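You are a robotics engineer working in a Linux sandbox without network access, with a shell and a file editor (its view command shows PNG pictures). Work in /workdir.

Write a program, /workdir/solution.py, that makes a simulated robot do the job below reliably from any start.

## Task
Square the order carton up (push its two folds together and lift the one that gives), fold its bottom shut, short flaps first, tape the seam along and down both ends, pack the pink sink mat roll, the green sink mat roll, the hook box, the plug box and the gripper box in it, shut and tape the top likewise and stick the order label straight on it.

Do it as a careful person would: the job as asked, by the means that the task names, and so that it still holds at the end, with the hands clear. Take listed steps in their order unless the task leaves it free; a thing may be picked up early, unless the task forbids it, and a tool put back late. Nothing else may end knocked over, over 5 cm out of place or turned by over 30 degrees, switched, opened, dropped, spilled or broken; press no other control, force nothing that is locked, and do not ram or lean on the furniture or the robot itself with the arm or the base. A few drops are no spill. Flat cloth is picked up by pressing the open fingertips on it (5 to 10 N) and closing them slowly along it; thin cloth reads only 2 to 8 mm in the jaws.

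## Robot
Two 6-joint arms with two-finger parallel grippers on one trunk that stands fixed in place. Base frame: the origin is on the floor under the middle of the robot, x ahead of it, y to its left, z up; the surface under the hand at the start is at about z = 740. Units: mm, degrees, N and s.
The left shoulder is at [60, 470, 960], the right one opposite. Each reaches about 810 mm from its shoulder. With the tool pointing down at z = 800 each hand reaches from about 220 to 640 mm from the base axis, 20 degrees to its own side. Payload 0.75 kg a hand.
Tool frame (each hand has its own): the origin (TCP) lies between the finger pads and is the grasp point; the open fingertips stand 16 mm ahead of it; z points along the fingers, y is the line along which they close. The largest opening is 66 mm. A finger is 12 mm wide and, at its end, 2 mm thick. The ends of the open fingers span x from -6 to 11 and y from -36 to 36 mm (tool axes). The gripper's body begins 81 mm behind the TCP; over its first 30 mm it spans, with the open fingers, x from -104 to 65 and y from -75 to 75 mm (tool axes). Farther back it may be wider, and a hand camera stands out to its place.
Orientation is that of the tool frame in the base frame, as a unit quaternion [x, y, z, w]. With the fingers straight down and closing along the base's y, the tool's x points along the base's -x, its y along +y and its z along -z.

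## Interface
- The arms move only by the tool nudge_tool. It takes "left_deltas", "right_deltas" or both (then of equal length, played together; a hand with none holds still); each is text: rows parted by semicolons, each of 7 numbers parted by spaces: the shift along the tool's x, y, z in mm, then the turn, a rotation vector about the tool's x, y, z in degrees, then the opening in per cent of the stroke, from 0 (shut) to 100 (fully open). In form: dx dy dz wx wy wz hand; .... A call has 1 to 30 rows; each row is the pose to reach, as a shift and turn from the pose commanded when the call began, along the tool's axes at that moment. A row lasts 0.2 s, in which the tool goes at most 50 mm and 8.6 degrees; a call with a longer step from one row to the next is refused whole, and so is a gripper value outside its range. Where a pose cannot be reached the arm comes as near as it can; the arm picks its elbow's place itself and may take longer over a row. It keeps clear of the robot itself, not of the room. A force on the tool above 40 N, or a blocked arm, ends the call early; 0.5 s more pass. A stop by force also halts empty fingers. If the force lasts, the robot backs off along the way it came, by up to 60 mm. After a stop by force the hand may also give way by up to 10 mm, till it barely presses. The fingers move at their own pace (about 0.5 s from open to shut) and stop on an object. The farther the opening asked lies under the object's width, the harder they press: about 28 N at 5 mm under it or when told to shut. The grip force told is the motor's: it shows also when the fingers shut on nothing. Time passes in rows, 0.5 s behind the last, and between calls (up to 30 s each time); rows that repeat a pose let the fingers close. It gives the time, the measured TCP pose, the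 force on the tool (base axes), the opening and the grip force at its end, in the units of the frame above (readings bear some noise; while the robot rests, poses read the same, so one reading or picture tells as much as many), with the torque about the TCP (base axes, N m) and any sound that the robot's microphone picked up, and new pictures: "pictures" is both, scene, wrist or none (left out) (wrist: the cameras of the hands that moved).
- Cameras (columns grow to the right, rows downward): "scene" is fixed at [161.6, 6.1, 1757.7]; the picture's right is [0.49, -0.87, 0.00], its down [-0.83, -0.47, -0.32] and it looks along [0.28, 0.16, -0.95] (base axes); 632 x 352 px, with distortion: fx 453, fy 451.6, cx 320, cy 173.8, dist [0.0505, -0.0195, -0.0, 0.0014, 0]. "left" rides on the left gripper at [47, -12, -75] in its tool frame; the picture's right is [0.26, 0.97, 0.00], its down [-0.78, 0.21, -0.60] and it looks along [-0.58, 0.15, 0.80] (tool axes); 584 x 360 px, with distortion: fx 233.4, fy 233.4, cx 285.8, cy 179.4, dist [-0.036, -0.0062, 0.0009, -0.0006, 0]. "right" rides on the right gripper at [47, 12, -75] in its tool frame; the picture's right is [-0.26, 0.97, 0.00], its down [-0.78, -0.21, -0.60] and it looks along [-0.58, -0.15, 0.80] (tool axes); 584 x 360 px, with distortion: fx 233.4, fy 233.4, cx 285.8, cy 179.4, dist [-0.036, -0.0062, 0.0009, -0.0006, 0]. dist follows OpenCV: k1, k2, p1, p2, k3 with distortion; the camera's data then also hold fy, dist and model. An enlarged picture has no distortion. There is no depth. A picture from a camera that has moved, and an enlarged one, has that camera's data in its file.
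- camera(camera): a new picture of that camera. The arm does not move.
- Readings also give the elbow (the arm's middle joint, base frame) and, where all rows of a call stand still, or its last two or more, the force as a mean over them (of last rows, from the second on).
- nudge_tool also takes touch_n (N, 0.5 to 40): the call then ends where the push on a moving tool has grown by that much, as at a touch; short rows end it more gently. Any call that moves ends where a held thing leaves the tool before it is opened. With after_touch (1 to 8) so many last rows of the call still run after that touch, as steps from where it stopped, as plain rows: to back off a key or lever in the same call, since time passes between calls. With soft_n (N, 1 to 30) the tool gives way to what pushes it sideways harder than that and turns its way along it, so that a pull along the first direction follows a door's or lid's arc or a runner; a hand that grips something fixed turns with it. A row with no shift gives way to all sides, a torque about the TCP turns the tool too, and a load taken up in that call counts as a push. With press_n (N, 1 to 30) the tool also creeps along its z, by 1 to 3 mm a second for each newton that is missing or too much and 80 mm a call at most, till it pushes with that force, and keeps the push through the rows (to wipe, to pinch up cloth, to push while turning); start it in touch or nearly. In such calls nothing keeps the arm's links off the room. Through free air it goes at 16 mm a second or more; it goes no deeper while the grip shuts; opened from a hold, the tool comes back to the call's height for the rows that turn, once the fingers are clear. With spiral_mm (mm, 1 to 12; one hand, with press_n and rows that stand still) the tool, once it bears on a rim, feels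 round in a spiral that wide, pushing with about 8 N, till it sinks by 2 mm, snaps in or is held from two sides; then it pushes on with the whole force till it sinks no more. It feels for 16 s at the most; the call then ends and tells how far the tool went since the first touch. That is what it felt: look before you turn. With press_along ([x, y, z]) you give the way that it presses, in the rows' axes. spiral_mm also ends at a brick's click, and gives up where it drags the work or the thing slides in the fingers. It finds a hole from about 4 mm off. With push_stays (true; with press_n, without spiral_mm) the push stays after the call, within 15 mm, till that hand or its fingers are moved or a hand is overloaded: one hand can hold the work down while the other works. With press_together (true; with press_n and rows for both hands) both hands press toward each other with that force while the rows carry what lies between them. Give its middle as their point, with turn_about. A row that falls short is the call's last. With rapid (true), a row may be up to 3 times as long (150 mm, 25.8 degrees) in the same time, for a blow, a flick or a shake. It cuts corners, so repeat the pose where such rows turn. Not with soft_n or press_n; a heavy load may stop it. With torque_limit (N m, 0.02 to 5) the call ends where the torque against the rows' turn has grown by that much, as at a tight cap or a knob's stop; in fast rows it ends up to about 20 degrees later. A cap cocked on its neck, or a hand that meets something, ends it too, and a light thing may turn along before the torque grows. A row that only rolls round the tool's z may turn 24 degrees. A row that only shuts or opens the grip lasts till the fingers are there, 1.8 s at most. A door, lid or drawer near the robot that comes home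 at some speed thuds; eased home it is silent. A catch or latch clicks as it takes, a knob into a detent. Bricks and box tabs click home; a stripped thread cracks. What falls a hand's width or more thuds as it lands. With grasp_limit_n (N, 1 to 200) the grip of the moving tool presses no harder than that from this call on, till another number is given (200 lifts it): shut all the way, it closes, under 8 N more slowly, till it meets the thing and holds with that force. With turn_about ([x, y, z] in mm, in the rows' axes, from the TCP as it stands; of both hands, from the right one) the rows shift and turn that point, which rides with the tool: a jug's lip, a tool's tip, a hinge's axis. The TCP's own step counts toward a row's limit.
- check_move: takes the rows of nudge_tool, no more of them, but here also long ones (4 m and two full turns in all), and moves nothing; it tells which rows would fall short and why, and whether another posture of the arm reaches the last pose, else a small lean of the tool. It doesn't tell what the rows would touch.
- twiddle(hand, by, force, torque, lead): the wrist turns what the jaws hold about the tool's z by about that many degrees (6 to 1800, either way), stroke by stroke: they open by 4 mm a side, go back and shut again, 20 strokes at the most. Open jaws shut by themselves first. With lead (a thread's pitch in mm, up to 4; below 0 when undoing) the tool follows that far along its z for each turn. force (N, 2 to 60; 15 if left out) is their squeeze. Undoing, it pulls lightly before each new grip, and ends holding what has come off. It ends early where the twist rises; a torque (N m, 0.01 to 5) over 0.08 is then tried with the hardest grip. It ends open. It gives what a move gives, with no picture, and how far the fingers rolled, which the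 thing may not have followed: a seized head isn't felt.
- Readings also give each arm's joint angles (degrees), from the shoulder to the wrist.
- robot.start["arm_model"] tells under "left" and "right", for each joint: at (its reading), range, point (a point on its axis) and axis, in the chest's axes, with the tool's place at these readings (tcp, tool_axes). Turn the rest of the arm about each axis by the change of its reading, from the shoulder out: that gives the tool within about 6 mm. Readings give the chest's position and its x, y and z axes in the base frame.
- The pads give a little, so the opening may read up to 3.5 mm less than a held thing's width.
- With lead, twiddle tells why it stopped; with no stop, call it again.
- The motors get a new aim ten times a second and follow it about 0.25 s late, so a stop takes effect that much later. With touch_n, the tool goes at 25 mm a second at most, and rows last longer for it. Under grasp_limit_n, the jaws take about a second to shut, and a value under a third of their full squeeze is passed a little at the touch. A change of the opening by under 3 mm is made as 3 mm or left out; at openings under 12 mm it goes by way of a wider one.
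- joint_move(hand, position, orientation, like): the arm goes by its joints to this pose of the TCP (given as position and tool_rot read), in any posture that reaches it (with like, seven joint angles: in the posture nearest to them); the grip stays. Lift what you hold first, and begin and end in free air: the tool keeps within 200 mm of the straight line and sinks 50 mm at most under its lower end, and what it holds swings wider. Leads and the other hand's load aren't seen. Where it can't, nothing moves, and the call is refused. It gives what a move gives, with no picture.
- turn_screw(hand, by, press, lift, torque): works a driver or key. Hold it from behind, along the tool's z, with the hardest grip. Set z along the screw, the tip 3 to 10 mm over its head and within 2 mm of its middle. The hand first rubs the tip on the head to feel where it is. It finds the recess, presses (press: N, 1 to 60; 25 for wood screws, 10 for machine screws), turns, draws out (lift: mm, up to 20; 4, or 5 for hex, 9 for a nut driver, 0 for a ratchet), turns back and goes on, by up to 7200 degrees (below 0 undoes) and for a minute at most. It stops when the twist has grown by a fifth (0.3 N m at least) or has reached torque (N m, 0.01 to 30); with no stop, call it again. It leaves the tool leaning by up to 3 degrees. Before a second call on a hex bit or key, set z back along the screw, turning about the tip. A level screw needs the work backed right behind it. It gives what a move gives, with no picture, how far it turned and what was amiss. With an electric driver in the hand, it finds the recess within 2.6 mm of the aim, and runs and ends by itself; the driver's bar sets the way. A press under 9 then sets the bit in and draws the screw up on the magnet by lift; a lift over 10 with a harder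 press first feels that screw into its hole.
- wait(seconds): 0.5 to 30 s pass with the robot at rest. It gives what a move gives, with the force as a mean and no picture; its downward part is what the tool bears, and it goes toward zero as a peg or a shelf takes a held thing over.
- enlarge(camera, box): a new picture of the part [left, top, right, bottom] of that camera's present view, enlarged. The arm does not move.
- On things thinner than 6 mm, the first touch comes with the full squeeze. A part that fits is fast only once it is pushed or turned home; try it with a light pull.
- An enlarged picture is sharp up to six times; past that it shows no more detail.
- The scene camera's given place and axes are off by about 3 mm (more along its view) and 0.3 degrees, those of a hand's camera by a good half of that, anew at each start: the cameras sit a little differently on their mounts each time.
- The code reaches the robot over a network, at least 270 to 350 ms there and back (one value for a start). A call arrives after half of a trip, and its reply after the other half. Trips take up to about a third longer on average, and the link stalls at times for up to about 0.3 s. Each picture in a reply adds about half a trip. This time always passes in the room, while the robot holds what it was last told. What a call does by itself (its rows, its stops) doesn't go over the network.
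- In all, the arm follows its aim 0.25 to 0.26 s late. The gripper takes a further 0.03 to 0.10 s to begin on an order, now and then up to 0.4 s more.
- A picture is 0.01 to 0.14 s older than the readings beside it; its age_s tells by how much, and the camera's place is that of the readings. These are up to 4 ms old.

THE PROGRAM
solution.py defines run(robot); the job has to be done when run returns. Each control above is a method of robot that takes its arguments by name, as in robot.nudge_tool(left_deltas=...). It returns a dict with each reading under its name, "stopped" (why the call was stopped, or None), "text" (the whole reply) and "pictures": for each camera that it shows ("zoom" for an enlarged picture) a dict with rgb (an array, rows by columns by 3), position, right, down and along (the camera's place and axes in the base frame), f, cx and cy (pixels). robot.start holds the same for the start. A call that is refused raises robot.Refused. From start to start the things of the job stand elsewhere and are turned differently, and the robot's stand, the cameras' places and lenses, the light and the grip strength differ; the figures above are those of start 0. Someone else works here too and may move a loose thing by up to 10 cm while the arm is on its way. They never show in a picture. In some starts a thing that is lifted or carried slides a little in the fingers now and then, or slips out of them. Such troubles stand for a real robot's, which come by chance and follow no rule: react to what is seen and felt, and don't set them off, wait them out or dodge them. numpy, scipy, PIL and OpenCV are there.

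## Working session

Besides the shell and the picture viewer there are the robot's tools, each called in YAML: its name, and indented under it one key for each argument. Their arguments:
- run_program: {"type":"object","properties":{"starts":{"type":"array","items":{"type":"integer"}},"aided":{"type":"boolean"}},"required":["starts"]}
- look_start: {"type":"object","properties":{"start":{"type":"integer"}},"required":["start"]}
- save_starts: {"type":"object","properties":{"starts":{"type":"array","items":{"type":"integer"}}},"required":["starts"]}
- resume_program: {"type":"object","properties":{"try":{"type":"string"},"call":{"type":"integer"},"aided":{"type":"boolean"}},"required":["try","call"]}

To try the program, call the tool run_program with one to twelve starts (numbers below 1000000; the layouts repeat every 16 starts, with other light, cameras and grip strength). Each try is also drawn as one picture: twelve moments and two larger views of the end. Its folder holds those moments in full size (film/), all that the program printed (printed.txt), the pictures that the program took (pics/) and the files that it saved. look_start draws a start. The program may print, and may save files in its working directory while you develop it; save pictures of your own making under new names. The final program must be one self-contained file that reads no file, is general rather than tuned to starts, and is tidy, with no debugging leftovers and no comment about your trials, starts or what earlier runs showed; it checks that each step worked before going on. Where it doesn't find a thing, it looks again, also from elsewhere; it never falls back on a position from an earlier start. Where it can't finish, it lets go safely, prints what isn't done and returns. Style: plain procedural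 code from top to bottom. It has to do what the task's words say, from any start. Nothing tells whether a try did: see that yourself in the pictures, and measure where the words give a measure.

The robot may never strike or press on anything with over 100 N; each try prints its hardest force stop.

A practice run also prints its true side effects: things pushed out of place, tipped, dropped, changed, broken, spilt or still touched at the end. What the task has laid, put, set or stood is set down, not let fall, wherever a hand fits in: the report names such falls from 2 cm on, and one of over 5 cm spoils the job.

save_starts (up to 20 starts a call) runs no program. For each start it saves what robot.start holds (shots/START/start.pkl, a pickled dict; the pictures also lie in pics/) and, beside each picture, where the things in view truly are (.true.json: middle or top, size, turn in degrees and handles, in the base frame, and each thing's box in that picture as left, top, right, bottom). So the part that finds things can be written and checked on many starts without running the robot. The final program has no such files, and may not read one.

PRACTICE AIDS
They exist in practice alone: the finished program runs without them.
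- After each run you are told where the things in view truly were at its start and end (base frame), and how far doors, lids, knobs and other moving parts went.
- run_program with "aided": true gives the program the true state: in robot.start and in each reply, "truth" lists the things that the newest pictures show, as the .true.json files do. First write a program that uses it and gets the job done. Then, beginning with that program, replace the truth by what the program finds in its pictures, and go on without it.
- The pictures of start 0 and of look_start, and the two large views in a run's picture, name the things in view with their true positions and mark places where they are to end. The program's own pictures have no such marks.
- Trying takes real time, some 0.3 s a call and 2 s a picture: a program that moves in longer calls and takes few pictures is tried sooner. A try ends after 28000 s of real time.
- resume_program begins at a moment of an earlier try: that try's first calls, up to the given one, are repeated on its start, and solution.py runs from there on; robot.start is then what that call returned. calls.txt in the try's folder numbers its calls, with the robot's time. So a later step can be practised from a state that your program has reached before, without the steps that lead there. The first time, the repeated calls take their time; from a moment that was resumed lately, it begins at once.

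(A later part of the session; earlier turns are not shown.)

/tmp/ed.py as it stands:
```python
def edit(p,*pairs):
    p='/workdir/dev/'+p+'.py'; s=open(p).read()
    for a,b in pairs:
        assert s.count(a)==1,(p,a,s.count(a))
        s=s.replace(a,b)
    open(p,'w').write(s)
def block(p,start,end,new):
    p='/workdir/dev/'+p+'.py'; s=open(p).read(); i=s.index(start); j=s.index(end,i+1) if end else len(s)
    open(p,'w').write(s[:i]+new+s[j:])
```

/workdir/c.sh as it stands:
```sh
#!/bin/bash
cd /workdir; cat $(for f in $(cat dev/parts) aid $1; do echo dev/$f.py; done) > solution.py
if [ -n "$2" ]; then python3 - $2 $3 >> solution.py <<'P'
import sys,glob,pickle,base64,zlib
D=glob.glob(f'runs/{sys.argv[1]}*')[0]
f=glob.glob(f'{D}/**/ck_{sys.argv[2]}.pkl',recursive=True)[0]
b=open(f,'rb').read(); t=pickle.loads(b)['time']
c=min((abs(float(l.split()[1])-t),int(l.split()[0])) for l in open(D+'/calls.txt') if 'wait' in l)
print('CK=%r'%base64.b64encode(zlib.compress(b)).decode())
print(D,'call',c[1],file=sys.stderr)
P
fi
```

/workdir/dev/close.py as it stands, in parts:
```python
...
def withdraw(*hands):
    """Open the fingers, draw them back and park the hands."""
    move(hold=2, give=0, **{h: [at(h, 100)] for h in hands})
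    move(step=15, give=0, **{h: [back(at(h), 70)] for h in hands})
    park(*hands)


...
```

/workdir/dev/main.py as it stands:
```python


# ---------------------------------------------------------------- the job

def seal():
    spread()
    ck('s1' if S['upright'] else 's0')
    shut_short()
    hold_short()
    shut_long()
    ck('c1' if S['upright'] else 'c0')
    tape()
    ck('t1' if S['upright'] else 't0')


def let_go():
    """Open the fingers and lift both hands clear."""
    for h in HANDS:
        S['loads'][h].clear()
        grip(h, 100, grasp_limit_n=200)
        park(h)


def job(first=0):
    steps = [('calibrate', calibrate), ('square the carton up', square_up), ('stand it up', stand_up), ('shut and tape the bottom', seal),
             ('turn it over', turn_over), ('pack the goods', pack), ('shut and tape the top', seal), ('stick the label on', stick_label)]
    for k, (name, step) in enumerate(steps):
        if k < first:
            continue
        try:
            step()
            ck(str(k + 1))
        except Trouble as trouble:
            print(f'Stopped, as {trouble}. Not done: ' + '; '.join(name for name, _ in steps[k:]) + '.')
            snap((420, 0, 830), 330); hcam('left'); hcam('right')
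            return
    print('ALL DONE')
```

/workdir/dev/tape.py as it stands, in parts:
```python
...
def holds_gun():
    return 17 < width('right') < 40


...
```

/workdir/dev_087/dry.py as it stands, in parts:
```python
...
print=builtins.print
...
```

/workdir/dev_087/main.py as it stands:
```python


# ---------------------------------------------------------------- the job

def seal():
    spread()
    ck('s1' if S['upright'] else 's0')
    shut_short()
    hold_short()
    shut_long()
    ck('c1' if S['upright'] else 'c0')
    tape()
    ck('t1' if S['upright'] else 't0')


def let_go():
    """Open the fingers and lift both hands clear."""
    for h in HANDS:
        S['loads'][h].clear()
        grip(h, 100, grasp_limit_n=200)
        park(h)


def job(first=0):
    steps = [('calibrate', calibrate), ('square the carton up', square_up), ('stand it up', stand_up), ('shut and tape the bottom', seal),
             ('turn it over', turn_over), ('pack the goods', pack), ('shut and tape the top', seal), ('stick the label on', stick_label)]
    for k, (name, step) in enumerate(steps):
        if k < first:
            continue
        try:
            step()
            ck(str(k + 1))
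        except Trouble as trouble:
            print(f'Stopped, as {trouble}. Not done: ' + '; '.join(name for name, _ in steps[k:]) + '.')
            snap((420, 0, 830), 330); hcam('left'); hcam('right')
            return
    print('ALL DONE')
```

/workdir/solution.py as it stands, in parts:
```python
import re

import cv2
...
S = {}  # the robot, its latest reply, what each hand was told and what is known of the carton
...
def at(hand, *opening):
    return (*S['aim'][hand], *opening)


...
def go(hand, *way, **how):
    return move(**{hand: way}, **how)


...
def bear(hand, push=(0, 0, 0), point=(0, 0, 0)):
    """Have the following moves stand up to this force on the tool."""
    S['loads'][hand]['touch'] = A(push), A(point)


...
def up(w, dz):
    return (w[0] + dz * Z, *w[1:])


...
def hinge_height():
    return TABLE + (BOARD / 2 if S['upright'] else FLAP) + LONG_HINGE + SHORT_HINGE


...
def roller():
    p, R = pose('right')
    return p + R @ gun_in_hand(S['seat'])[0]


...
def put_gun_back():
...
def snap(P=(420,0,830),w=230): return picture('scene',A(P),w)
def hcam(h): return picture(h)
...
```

```bash
cd /workdir && cat dev/pack.py dev/label.py
```

```text
# ---------------------------------------------------------------- turning over and packing

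PACKING_SPOT = A(378, 5, 0)

# For each article: the hand, where it is to lie in the carton, where it is held along its length, and the tilt towards the robot.
GOODS = {
    'pink sink mat roll': ('left', (0, -26), 0, 10),
    'green sink mat roll': ('left', (0, 26), -15, 10),
    'hook box': ('right', (68, 0), -22, 25),
    'plug box': ('right', (-5, 0), 0, 10),
    'gripper box': ('right', (-71, 0), 18, -7),
}
HAND_CORNERS = A([[0, 80, -73], [0, -80, -73], [-110, 0, -90], [72, 0, -73]])


def turn_over():
    """Clamp the carton between the fingertips of both hands and roll it onto its taped bottom, in two quarter turns."""
    def clamp(centre, angle, tilt=0, off=0):
        M = turn(Z, yaw * max(0, 1 - angle / 90)) @ turn(Y, -angle)
        return {h: tip(centre + SIDE[h] * (WIDTH / 2 + BOARD + 1 + off) * M[:, 1],
                       M @ turn(X, SIDE[h] * tilt) @ frame(-SIDE[h] * Y, Z), 100) for h in HANDS}

    def carry(*clamps, **how):
        move(**{h: [c[h] for c in clamps] for h in HANDS}, **how)

    def press(newtons):
        for h in HANDS:
            bear(h, SIDE[h] * newtons * Y, 16 * Z)

    def quarter(start, angle, end, tilt):
        for firmest in (10, 12, 14):
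            carry(clamp(start, angle, off=9), step=20, fix=2)
            for newtons in np.linspace(1, firmest, 4):
                press(newtons)
                carry(clamp(start, angle), step=4, hold=1, give=0)
            T('clamp', round(norm(pose('left')[0] - pose('right')[0])), pic=True)
            carry(clamp(A(*start[:2], TABLE + 235), angle), step=12, give=0)
            T('lifted', round(norm(pose('left')[0] - pose('right')[0])), pic=True)
            if norm(pose('left')[0] - pose('right')[0]) > WIDTH + 28:
                break
            press(0)
            carry(clamp(A(*start[:2], TABLE + 235), angle, off=30), clamp(start, angle, off=30), step=15)
        else:
            raise Trouble('the carton slips from between the hands')
        carry(*[clamp(A(*end[:2], TABLE + 235), angle + a) for a in range(10, 91, 10)], deg=5, give=0)
        T('rolled', round(norm(pose('left')[0] - pose('right')[0])), pic=True)
        carry(clamp(end + 25 * Z, angle + 90, tilt / 2), step=12, give=6, free=Y)
        T('above', pic=True)
        carry(clamp(end - 3 * Z, angle + 90, tilt), step=4, hold=1, give=0)
        T('down', pic=True)
        press(0)
        carry(clamp(end, angle + 90, tilt, 12), step=4, give=0)

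    C, e, _ = look([90] * 4)
    yaw, start = S['carton'][2], C + 20 * e - 28 * Z
    middle, end = A(*start[:2], TABLE + 144), PACKING_SPOT + A(-20, 0, TABLE + 87)
    move(step=45, **{h: swing(h, w) for h, w in clamp(start + 110 * Z, 0, 10, 40).items()})
    quarter(start, 0, middle, 0)
    quarter(middle + 53 * X, 90, end, -16)
    carry(clamp(end + 40 * Z, 180, -25, 35), clamp(end + 150 * Z, 180, -25, 50), step=20)
    park(*HANDS)
    S['upright'], S['carton'] = True, A(*PACKING_SPOT[:2], 0, 90)
    look([0] * 4)


def height(name):
    _, size, middle = THINGS[name]
    return middle + size[2] / 2


def holding(name, centre, axes, *opening):
    """The hand's pose for an article with this middle and these axes."""
    _, _, along, tilt = GOODS[name]
    high = 7 if 'roll' in name else height(name) / 2 - 3
    return (centre + axes @ A(along, 0, high), axes @ turn(Y, -tilt) @ DOWN, *opening)


def best_grasp(name, place, rise=0):
    """The way to take an article that keeps the hand off the carton's flaps; `rise` lifts it along its approach."""
    hand, size = GOODS[name][0], THINGS[name][1]
    side, options = SIDE[hand], []
    for more in (0, 90, 180, 270) if size[0] == size[1] else (0, 180):
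        for lean in (0, 10, 20, 30):
            axes = turn(X, -side * lean) @ turn(Z, place[2] + more)
            p, R = holding(name, A(*place[:2], TABLE + height(name) / 2), axes)
            corners = p + HAND_CORNERS @ R.T
            crowding = max(0, 125 - (side * (corners[:, 1] - S['carton'][1])).min()) + max(0, corners[:, 0].max() - 690)
            cost = 2 * crowding + lean / 2 + strain(hand, p, R) + strain(hand, p + 120 * Z, R)
            options.append((cost, p + rise * axes[:, 2], R))
    return (*min(options, key=lambda option: option[0])[1:], min(100, (size[1] + 22) / 0.66))


def pick(name):
    hand = GOODS[name][0]
    place = hover(name, hand, lambda place, rise: best_grasp(name, place, rise))
    go(hand, best_grasp(name, place), step=10, fix=1)
    grip(hand, 0, grasp_limit_n=12)
    wait(1)
    T('gripped', name, pic=True, hands=hand)
    return go(hand, (*best_grasp(name, place, 60)[:2], 0), step=15, hold=1, give=0) and width(hand) > 20


def stow(name):
    """Set the held article down in the carton."""
    def inside(y, z, lean):
        return holding(name, A(*C[:2], TABLE + z) + x * e + y * t, turn(e, lean) @ turn(Z, S['carton'][2]))

    hand, (x, y), _, _ = GOODS[name]
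    C, e, t = place()
    floor, lean = 2 * BOARD + height(name) / 2, y / 2
    way = [inside(15 * SIDE[hand], 230, -15 * SIDE[hand]), inside(0.2 * y, 130, 0.2 * lean), inside(0.7 * y, floor + 35, 0.8 * lean)]
    held = (go(hand, up(at(hand), TABLE + 255 - at(hand)[0][2])) and go(hand, *swing(hand, way[0]), fix=1)
            and go(hand, *way[1:], step=15, fix=1) and go(hand, inside(y, floor + 6, lean), inside(y, floor - 2, lean), step=6, hold=1, give=0))
    T('stowed', name, held, pic=True, hands=hand)
    grip(hand, min(100, (THINGS[name][1][1] + 9) / 0.66))
    if held and 'roll' in name:
        # Open the fingers beside the roll, to roll it to the wall and leave a lane for the boxes.
        low = tip(A(*C[:2], TABLE + 20), frame(0.18 * e - Z, -e), 0)
        go(hand, back(at(hand), 38), step=12, give=0)
        go(hand, up(low, 42), hold=2, fix=1)
        go(hand, low, *[(*low[:2], opening) for opening in range(10, 101, 10)], step=10, give=0)
        T('parted', pic=True, hands='left')
        go(hand, up(at(hand, 60), 5), way[1], way[0], step=15, give=0)
    elif held:
        go(hand, back(at(hand), 30), *way[::-1], step=15, give=0)


def look_inside(hand):
    C, e, _ = place()
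    go(hand, up(at(hand), max(0, TABLE + 245 - at(hand)[0][2])))
    go(hand, *swing(hand, (A(*C[:2], TABLE + 245) - 70 * e, turn(e, -10 * SIDE[hand]) @ DOWN, 100)), hold=2)
    return view(hand)


def showing(name, cam):
    """How much of the article's colour shows inside the carton, as a share of its size."""
    tint, size, _ = THINGS[name]
    C, e, t = place()
    x, y = np.mgrid[-114:115:3, -78:79:3]
    level = A(*C[:2], TABLE + height(name)) + x[..., None] * e + y[..., None] * t
    return sample(tint(cam['rgb']).astype(np.float32), project(cam, level)).sum() * 9 / size[:2].prod()


def pack():
    flare(PACKING_SPOT)
    cam = None
    for name, (hand, *_) in GOODS.items():
        before = showing(name, cam) if cam else 0
        for _ in range(5):
            if pick(name):
                stow(name)
                cam = look_inside(hand)
                T('note', 'packed', name, round(before, 2), round(showing(name, cam), 2))
            grip(hand, max(S['opening'][hand], 50), grasp_limit_n=200)
            park(hand)
            look((0, 0, -18, -18))
            if cam and showing(name, cam) > before + 0.3:
                break
        else:
            raise Trouble(f'the {name} could not be packed')
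        ck(name[:4])
        T('note', [(k, i0(v['centre'])) for v in S['robot'].truth for k in [v['name'][:4]] if k in ('sink','hook','plug','grip') and abs(v['centre'][1]) < 150])


# ---------------------------------------------------------------- the label

LABEL = THINGS['label'][1]
BITE = 11  # how far the fingertips reach over its edge


def at_label(edge, yaw, pitch, skew, *opening):
    """The left hand's pose for a label whose near edge is here and which points down by `pitch`."""
    axes = turn(Z, yaw) @ turn(Y, pitch)
    return tip(edge + BITE * axes[:, 0], axes @ turn(Z, skew) @ frame(X, Y), *opening)


def drooping(edge, yaw, pitch):
    """The label as it hangs from the fingers."""
    out = []
    for droop in (0, 10, 16, 18):
        axes = turn(Z, yaw) @ turn(Y, pitch + droop)
        out.append(solid(edge + LABEL[0] / 8 * axes[:, 0], axes, LABEL[0] / 4 + 0.5, *LABEL[1:]))
        edge = edge + LABEL[0] / 4 * axes[:, 0]
    return out


def take_label():
    """Pinch the end that overhangs the feeder and draw the label off; gives how askew it is held."""
    def before(place, out, high, *opening):
        yaw = wrap(place[2], 180)
        edge = A(*place[:2], TABLE + height('label') + high) - (LABEL[0] / 2 + out) * turn(Z, yaw) @ X
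        return at_label(edge, yaw, 20, max(0, 2 - yaw), *opening)

    place = hover('label', 'left', lambda place, rise: before(place, 35, rise - 25, 40))
    go('left', before(place, 30, 3, 40), fix=1)
    go('left', before(place, 0, 3, 40), step=8, fix=1)
    grip('left', 0)
    T('label', LB(), pic=True, hands='left')
    go('left', before(place, 10, 10), before(place, 30, 25), before(place, 100, 70), before(place, 160, 170), step=8, give=0)
    return max(0, 2 - wrap(place[2], 180))


def stick_label():
    """Lay the label on the left long flap, far end first, and press it down all over."""
    def held(ahead, high, pitch, *opening):
        return at_label(edge + ahead * e + high * Z + off * A(1, 1, 0), yaw + off[2], pitch, skew, *opening)

    def finger(x, y, high):
        return tip(edge + x * e + y * t + high * Z, turn(e, 35) @ turn(Z, yaw) @ DOWN, 0)

    def hanging():
        """How far the label hangs off its place; None if it is not in the fingers."""
        cams, goal = [view('scene', edge + 50 * e + 50 * Z, 100)], np.r_[(edge + 10 * e)[:2], yaw]
        seen, ((found, shown),) = fit(lambda x: (drooping(A(*x[:2], edge[2] + 65), x[2], 10), cams), goal, (10, 10, 8), pale,
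                                      spans=(35, 20, 10, 5, 3), spacing=6)
        T('note', 'hanging', f1(seen - goal), found, shown, LB())
        return seen - goal if found > 0.4 * shown else None

    C, e, t = look([90] * 4)
    edge, yaw, off = C + 6 * Z + 42 * t - LABEL[0] / 2 * e, S['carton'][2], np.zeros(3)
    for _ in range(3):
        skew = take_label()
        go('left', held(10, 120, 10), held(10, 65, 10), step=20, fix=1)
        error = hanging()
        if error is not None:
            break
        go('left', held(10, 120, 10, 100))
        park('left')
    for _ in range(4):
        require(error is not None, 'the label did not stay in the fingers')
        if norm(error) < 2:
            break
        off -= error
        go('left', held(10, 65, 10), hold=1, fix=1)
        error = hanging()
    go('left', held(10, 45, 10), held(5, 30, 15), held(1, 16, 20), step=5, give=0)
    T('laid', LB(), pic=True, hands='left')
    go('right', *swing('right', finger(95, 0, 80)), fix=1)
    go('right', finger(95, 0, 15), fix=1)
    bear('right', 6 * Z, 16 * Z)
    go('right', finger(95, 0, 0), step=5, give=0)
    go('left', held(1, 16, 20, 15), hold=2, give=0)
    go('left', held(-25, 18, 20), step=4, give=0)
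    T('let go', LB(), pic=True)
    go('left', held(-40, 90, 20), step=15, give=0)
    park('left')
    for x in (100, 71, 43, 14):
        for y in (-24, 0, 24):
            bear('right')
            go('right', up(at('right'), 14), finger(x, y, 14), step=15, give=0)
            bear('right', 6 * Z, 16 * Z)
            go('right', finger(x, y, 0), step=7, give=0)
        T('dab', x, LB(), hands='right')
    bear('right')
    go('right', up(at('right'), 40), step=10, give=0)
    park('right')
    C, e, t = look([90] * 4)
    cams, goal = [view('scene', C + 42 * t, 100)], np.r_[(C + 42 * t)[:2], S['carton'][2]]
    seen, ((found, shown),) = fit(lambda x: ([solid(A(*x[:2], edge[2]), turn(Z, x[2]), *LABEL)], cams), goal, (10, 10, 8), pale, spacing=6)
    T('note', 'stuck', f1(seen - goal), found, shown, LB())
    require(found > 0.7 * shown and (abs(seen - goal) < (15, 8, 4)).all(), 'the label is not stuck straight on the carton')
```

```bash
cd /workdir && ./c.sh full && python3 -m pyflakes solution.py 2>/dev/null | head; python3 -c "
import ast;ast.parse(open('solution.py').read());print('ok')"; cat dry.sh; cat dev/dry.py | head -60; cat /tmp/p1.py; cat sum.sh t.sh last.sh
```

```text
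ok
#!/bin/bash
# ./dry.sh files... <<< code
cd /tmp; python3 -c "
import sys
for f in open('/workdir/dev/parts').read().split()+['aid']+sys.argv[1:]+['dry']: exec(compile(open('/workdir/dev/'+f+'.py').read().replace(\"print('REACH'\",\"(0\"),f,'exec'))
exec(sys.stdin.read())" "$@"
"""dry run: exec this after core+aid+steps; fake robot that follows exactly and reports clearances"""
import itertools,sys,builtins
from scipy.spatial import cKDTree
print=builtins.print
def boxpts(lo,hi,step=10):
    g=[np.linspace(l,h,max(2,int(np.ceil((h-l)/step))+1)) for l,h in zip(lo,hi)]
    P=np.array(list(itertools.product(*g))); on=((P==lo)|(P==hi)).any(1); return P[on]
_pc={}
def parts(h,g):
    if (h,g) in _pc: return _pc[h,g]
    s=SIDE[h]; w=33*g/100; out={}; F=[]
    for z in np.arange(16,-74,-6.):
        t=min(1,(16-z)/66); x0,x1=-6-24*t,11+19*t; th=2+30*t
        for x in np.linspace(x0,x1,5):
            for y in (0,th/2,th): F.append((x,w+y,z))
    F=np.array(F); out['f']=np.vstack([F,F*[1,-1,1]])
    out['rail']=boxpts((-25,-76,-105),(25,76,-73))
    out['d405']=np.vstack([boxpts((-104,-22,-140),(-60,22,-90)),boxpts((-60,-15,-135),(-25,15,-105))])
    out['cam']=boxpts((25,-12*s-12,-100),(68,-12*s+12,-72))
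    out['body']=boxpts((-35,-35,-235),(35,35,-105),14)
    _pc[h,g]=out; return out
_fa=boxpts((-22,-25,-300),(22,25,0),16)
GUNHELD=HELD; CARRIED={}
def cloud(h,p,R,g=0):
    out={k:v@R.T+p for k,v in {**parts(h,g),**CARRIED.get(h,{})}.items()}
    q,ax,pt=arm(h,p,R); out['arm']=_fa@frame(ax[3],Z+.01*X).T+pt[3]
    return out
def boxdist(P,c,M,half):
    d=np.abs((P-c)@M)-half; return (np.linalg.norm(np.maximum(d,0),axis=1)+np.minimum(d.max(1),0)).min()
def panels(C,ang,M=np.eye(3)):
    out={}
    for k,n,dist,half,dz,a in (('near',X,122,81,0,ang[0]),('far',-X,122,81,0,ang[1]),('left',-Y,86.5,121,4,ang[2]),('right',Y,86.5,121,4,ang[3])):
        n=M@n; H=C-n*dist+dz*Z; t=np.cross(Z,n)
        if a is not None:
            d=sin(a)*n+cos(a)*Z
            out[k+'F']=(H+43*d,np.column_stack([d,t,np.cross(d,t)]),A(43,half,2))
        out[k+'W']=(H-50*Z,np.column_stack([Z,t,n]),A(50,half+4,2))
    return out
ROOM={'table':(A(600,0,690),np.eye(3),A(335,600,50)),'plat':(A(0,0,700),np.eye(3),A(185,600,133)),'leaf':(A(734,-20,872),turn(Y,36),A(3,210,165))}
DRY={'C':A(400,0,923),'ang':[0,0,-50,-50],'lim':12}
def gaps(poses,moved=HANDS,fingers=False):
    cl={h:cloud(h,*v) for h,v in poses.items()}; res={}
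    B={**ROOM,**(panels(DRY['C'],DRY['ang']) if DRY['ang'] else {}),**DRY.get('more',{})}
    for h in moved:
        if h not in cl: continue
        for k,P in cl[h].items():
            for b,bx in B.items():
                if k=='f' and not fingers and b not in ROOM: continue
                res[f'{h[0]}.{k}-{b}']=boxdist(P,*bx)
    if len(cl)==2:
        for k,P in cl['left'].items():
            Tr=cKDTree(P)
            for j,Q in cl['right'].items(): res[f'l.{k}-r.{j}']=Tr.query(Q,distance_upper_bound=60)[0].min()-8
    return res
def limits(h,p,R):
    q=arm(h,p,R)[0]; return f"{h[0]}:{reach(h,p,R):.0f}{np.round(q[3:]).astype(int).tolist()}".replace(' ','')
def check(tag,fingers=False,**poses):
    r=gaps(poses,fingers=fingers)
    print(tag,*[limits(h,*v[:2]) for h,v in poses.items()],*[f'{n}={d:.0f}' for n,d in sorted(r.items(),key=lambda x:x[1])[:5] if d<DRY['lim']+10])
def _reply():
exec(open('/tmp/reg.py').read())
for s in range(56):
    d=pickle.load(open(f'/workdir/shots/{s}/start.pkl','rb')); S['lens']=d['pictures']['scene']
    r={h:parking(h) for h in HANDS}; w={h:round(arm(h,*r[h][:2])[0][0]+7.5) for h in HANDS}
    lens = {**S['lens'], **{k: A(S['lens'][k]) for k in ('position', 'right', 'down', 'along')}}
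    pts=np.mgrid[270:660:20,-450:451:20,760:901:140].reshape(3,-1).T; hid=first_hit(lens,project(lens,pts),[b for h in HANDS for b in arm_solids(h,*r[h][:2],66)])>=0
    c=(abs(pts[:,1])<200)&(pts[:,0]<560); g=(abs(pts[:,1])>=200)&(pts[:,2]<800); inp=in_picture(lens,project(lens,pts))
    if any(w.values()) or hid[c].mean()>0 or hid[g].mean()>.03: print(s,lens['position'].round(),w,'carton hidden %.2f goods %.2f out of picture %.2f'%(hid[c].mean(),hid[g].mean(),1-inp[g].mean()))
#!/bin/bash
# short report of the newest n runs
cd /workdir; for D in $(ls -d runs/* | sort | tail -n ${1:-1}); do echo "== $D"; grep -E "${G:-Stopped|ALL DONE|STOP|note (walls|stuck)|Trace}" $D/log.txt | cut -c1-${W:-170}; done
#!/bin/bash
cd /workdir; D=${1:-$(ls -d runs/* | sort | tail -1)}; sed 's/||.*//; s/|r p.*F/F/; s/ tz[^/]*\// /; s/ low.* n / /' $D/log.txt | grep -v '^left\|^peek\|^recog'| tr '\n' '~' | sed 's/   >> heard: \([a-z,]*\)~/\1 /g' | tr '~' '\n' | cut -c1-130
#!/bin/bash
# print the log of the newest run and make a montage of its pictures
cd /workdir; D=$(ls -dt runs/* | head -1); echo $D; cut -c1-${W:-260} $(find $D -name log.txt) | tail -n ${N:-200}
F=$(ls $D/pics/*.png | grep -v '/000_' | grep -E "${G:-zoom}" | tail -n ${1:-12})
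[ -n "$F" ] && python3 mont.py pics/m.png ${C:-3} ${SC:-0.8} $F
```

```bash
cd /workdir && cat /tmp/ed.py; python3 - <<'P'
exec(open('/tmp/ed.py').read())
block('main','def let_go():','def job(','''def let_go():
    """Put the tape gun back if it is held, open the fingers and lift both hands clear."""
    S['loads']['left'].clear()
    withdraw('left')
    if 'gun' in S['loads']['right'] and holds_gun():
        bear('right')
        go('right', up(at('right'), max(0, hinge_height() + 40 - roller()[2])), step=10, give=0)
        put_gun_back()
    S['loads']['right'].clear()
    withdraw('right')


''')
edit('main',("""        except Trouble as trouble:
            print(f'Stopped, as {trouble}. Not done: ' + '; '.join(name for name, _ in steps[k:]) + '.')
            snap((420, 0, 830), 330); hcam('left'); hcam('right')
            return
""","""        except (Trouble, S['robot'].Refused) as trouble:
            print(f'Stopped, as {trouble}. Not done: ' + '; '.join(name for name, _ in steps[k:]) + '.')
            snap((420, 0, 830), 330); hcam('left'); hcam('right')
            with contextlib.suppress(Trouble, S['robot'].Refused):
                let_go()
            return
"""))
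edit('core',("import re\n","import contextlib\nimport re\n"))
P
cat dev/main.py | sed -n 14,45p; ./c.sh full; python3 -c "
import ast;ast.parse(open('solution.py').read());print('ok')"; python3 - <<'P'
# undefined names check
import ast,builtins
src=open('/workdir/solution.py').read(); t=ast.parse(src)
defs=set(dir(builtins))
for n in ast.walk(t):
    if isinstance(n,(ast.FunctionDef,ast.ClassDef)): defs.add(n.name)
    elif isinstance(n,ast.Name) and isinstance(n.ctx,ast.Store): defs.add(n.id)
    elif isinstance(n,ast.arg): defs.add(n.arg)
    elif isinstance(n,(ast.Import,ast.ImportFrom)): defs|={a.asname or a.name for a in n.names}
    elif isinstance(n,ast.ExceptHandler) and n.name: defs.add(n.name)
print({n.id for n in ast.walk(t) if isinstance(n,ast.Name) and n.id not in defs})
P
```

```text
def edit(p,*pairs):
    p='/workdir/dev/'+p+'.py'; s=open(p).read()
    for a,b in pairs:
        assert s.count(a)==1,(p,a,s.count(a))
        s=s.replace(a,b)
    open(p,'w').write(s)
def block(p,start,end,new):
    p='/workdir/dev/'+p+'.py'; s=open(p).read(); i=s.index(start); j=s.index(end,i+1) if end else len(s)
    open(p,'w').write(s[:i]+new+s[j:])


def let_go():
    """Put the tape gun back if it is held, open the fingers and lift both hands clear."""
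    S['loads']['left'].clear()
    withdraw('left')
    if 'gun' in S['loads']['right'] and holds_gun():
        bear('right')
        go('right', up(at('right'), max(0, hinge_height() + 40 - roller()[2])), step=10, give=0)
        put_gun_back()
    S['loads']['right'].clear()
    withdraw('right')


def job(first=0):
    steps = [('calibrate', calibrate), ('square the carton up', square_up), ('stand it up', stand_up), ('shut and tape the bottom', seal),
             ('turn it over', turn_over), ('pack the goods', pack), ('shut and tape the top', seal), ('stick the label on', stick_label)]
    for k, (name, step) in enumerate(steps):
        if k < first:
            continue
        try:
            step()
            ck(str(k + 1))
        except (Trouble, S['robot'].Refused) as trouble:
            print(f'Stopped, as {trouble}. Not done: ' + '; '.join(name for name, _ in steps[k:]) + '.')
            snap((420, 0, 830), 330); hcam('left'); hcam('right')
            with contextlib.suppress(Trouble, S['robot'].Refused):
                let_go()
            return
    print('ALL DONE')
ok
{'CK'}
```

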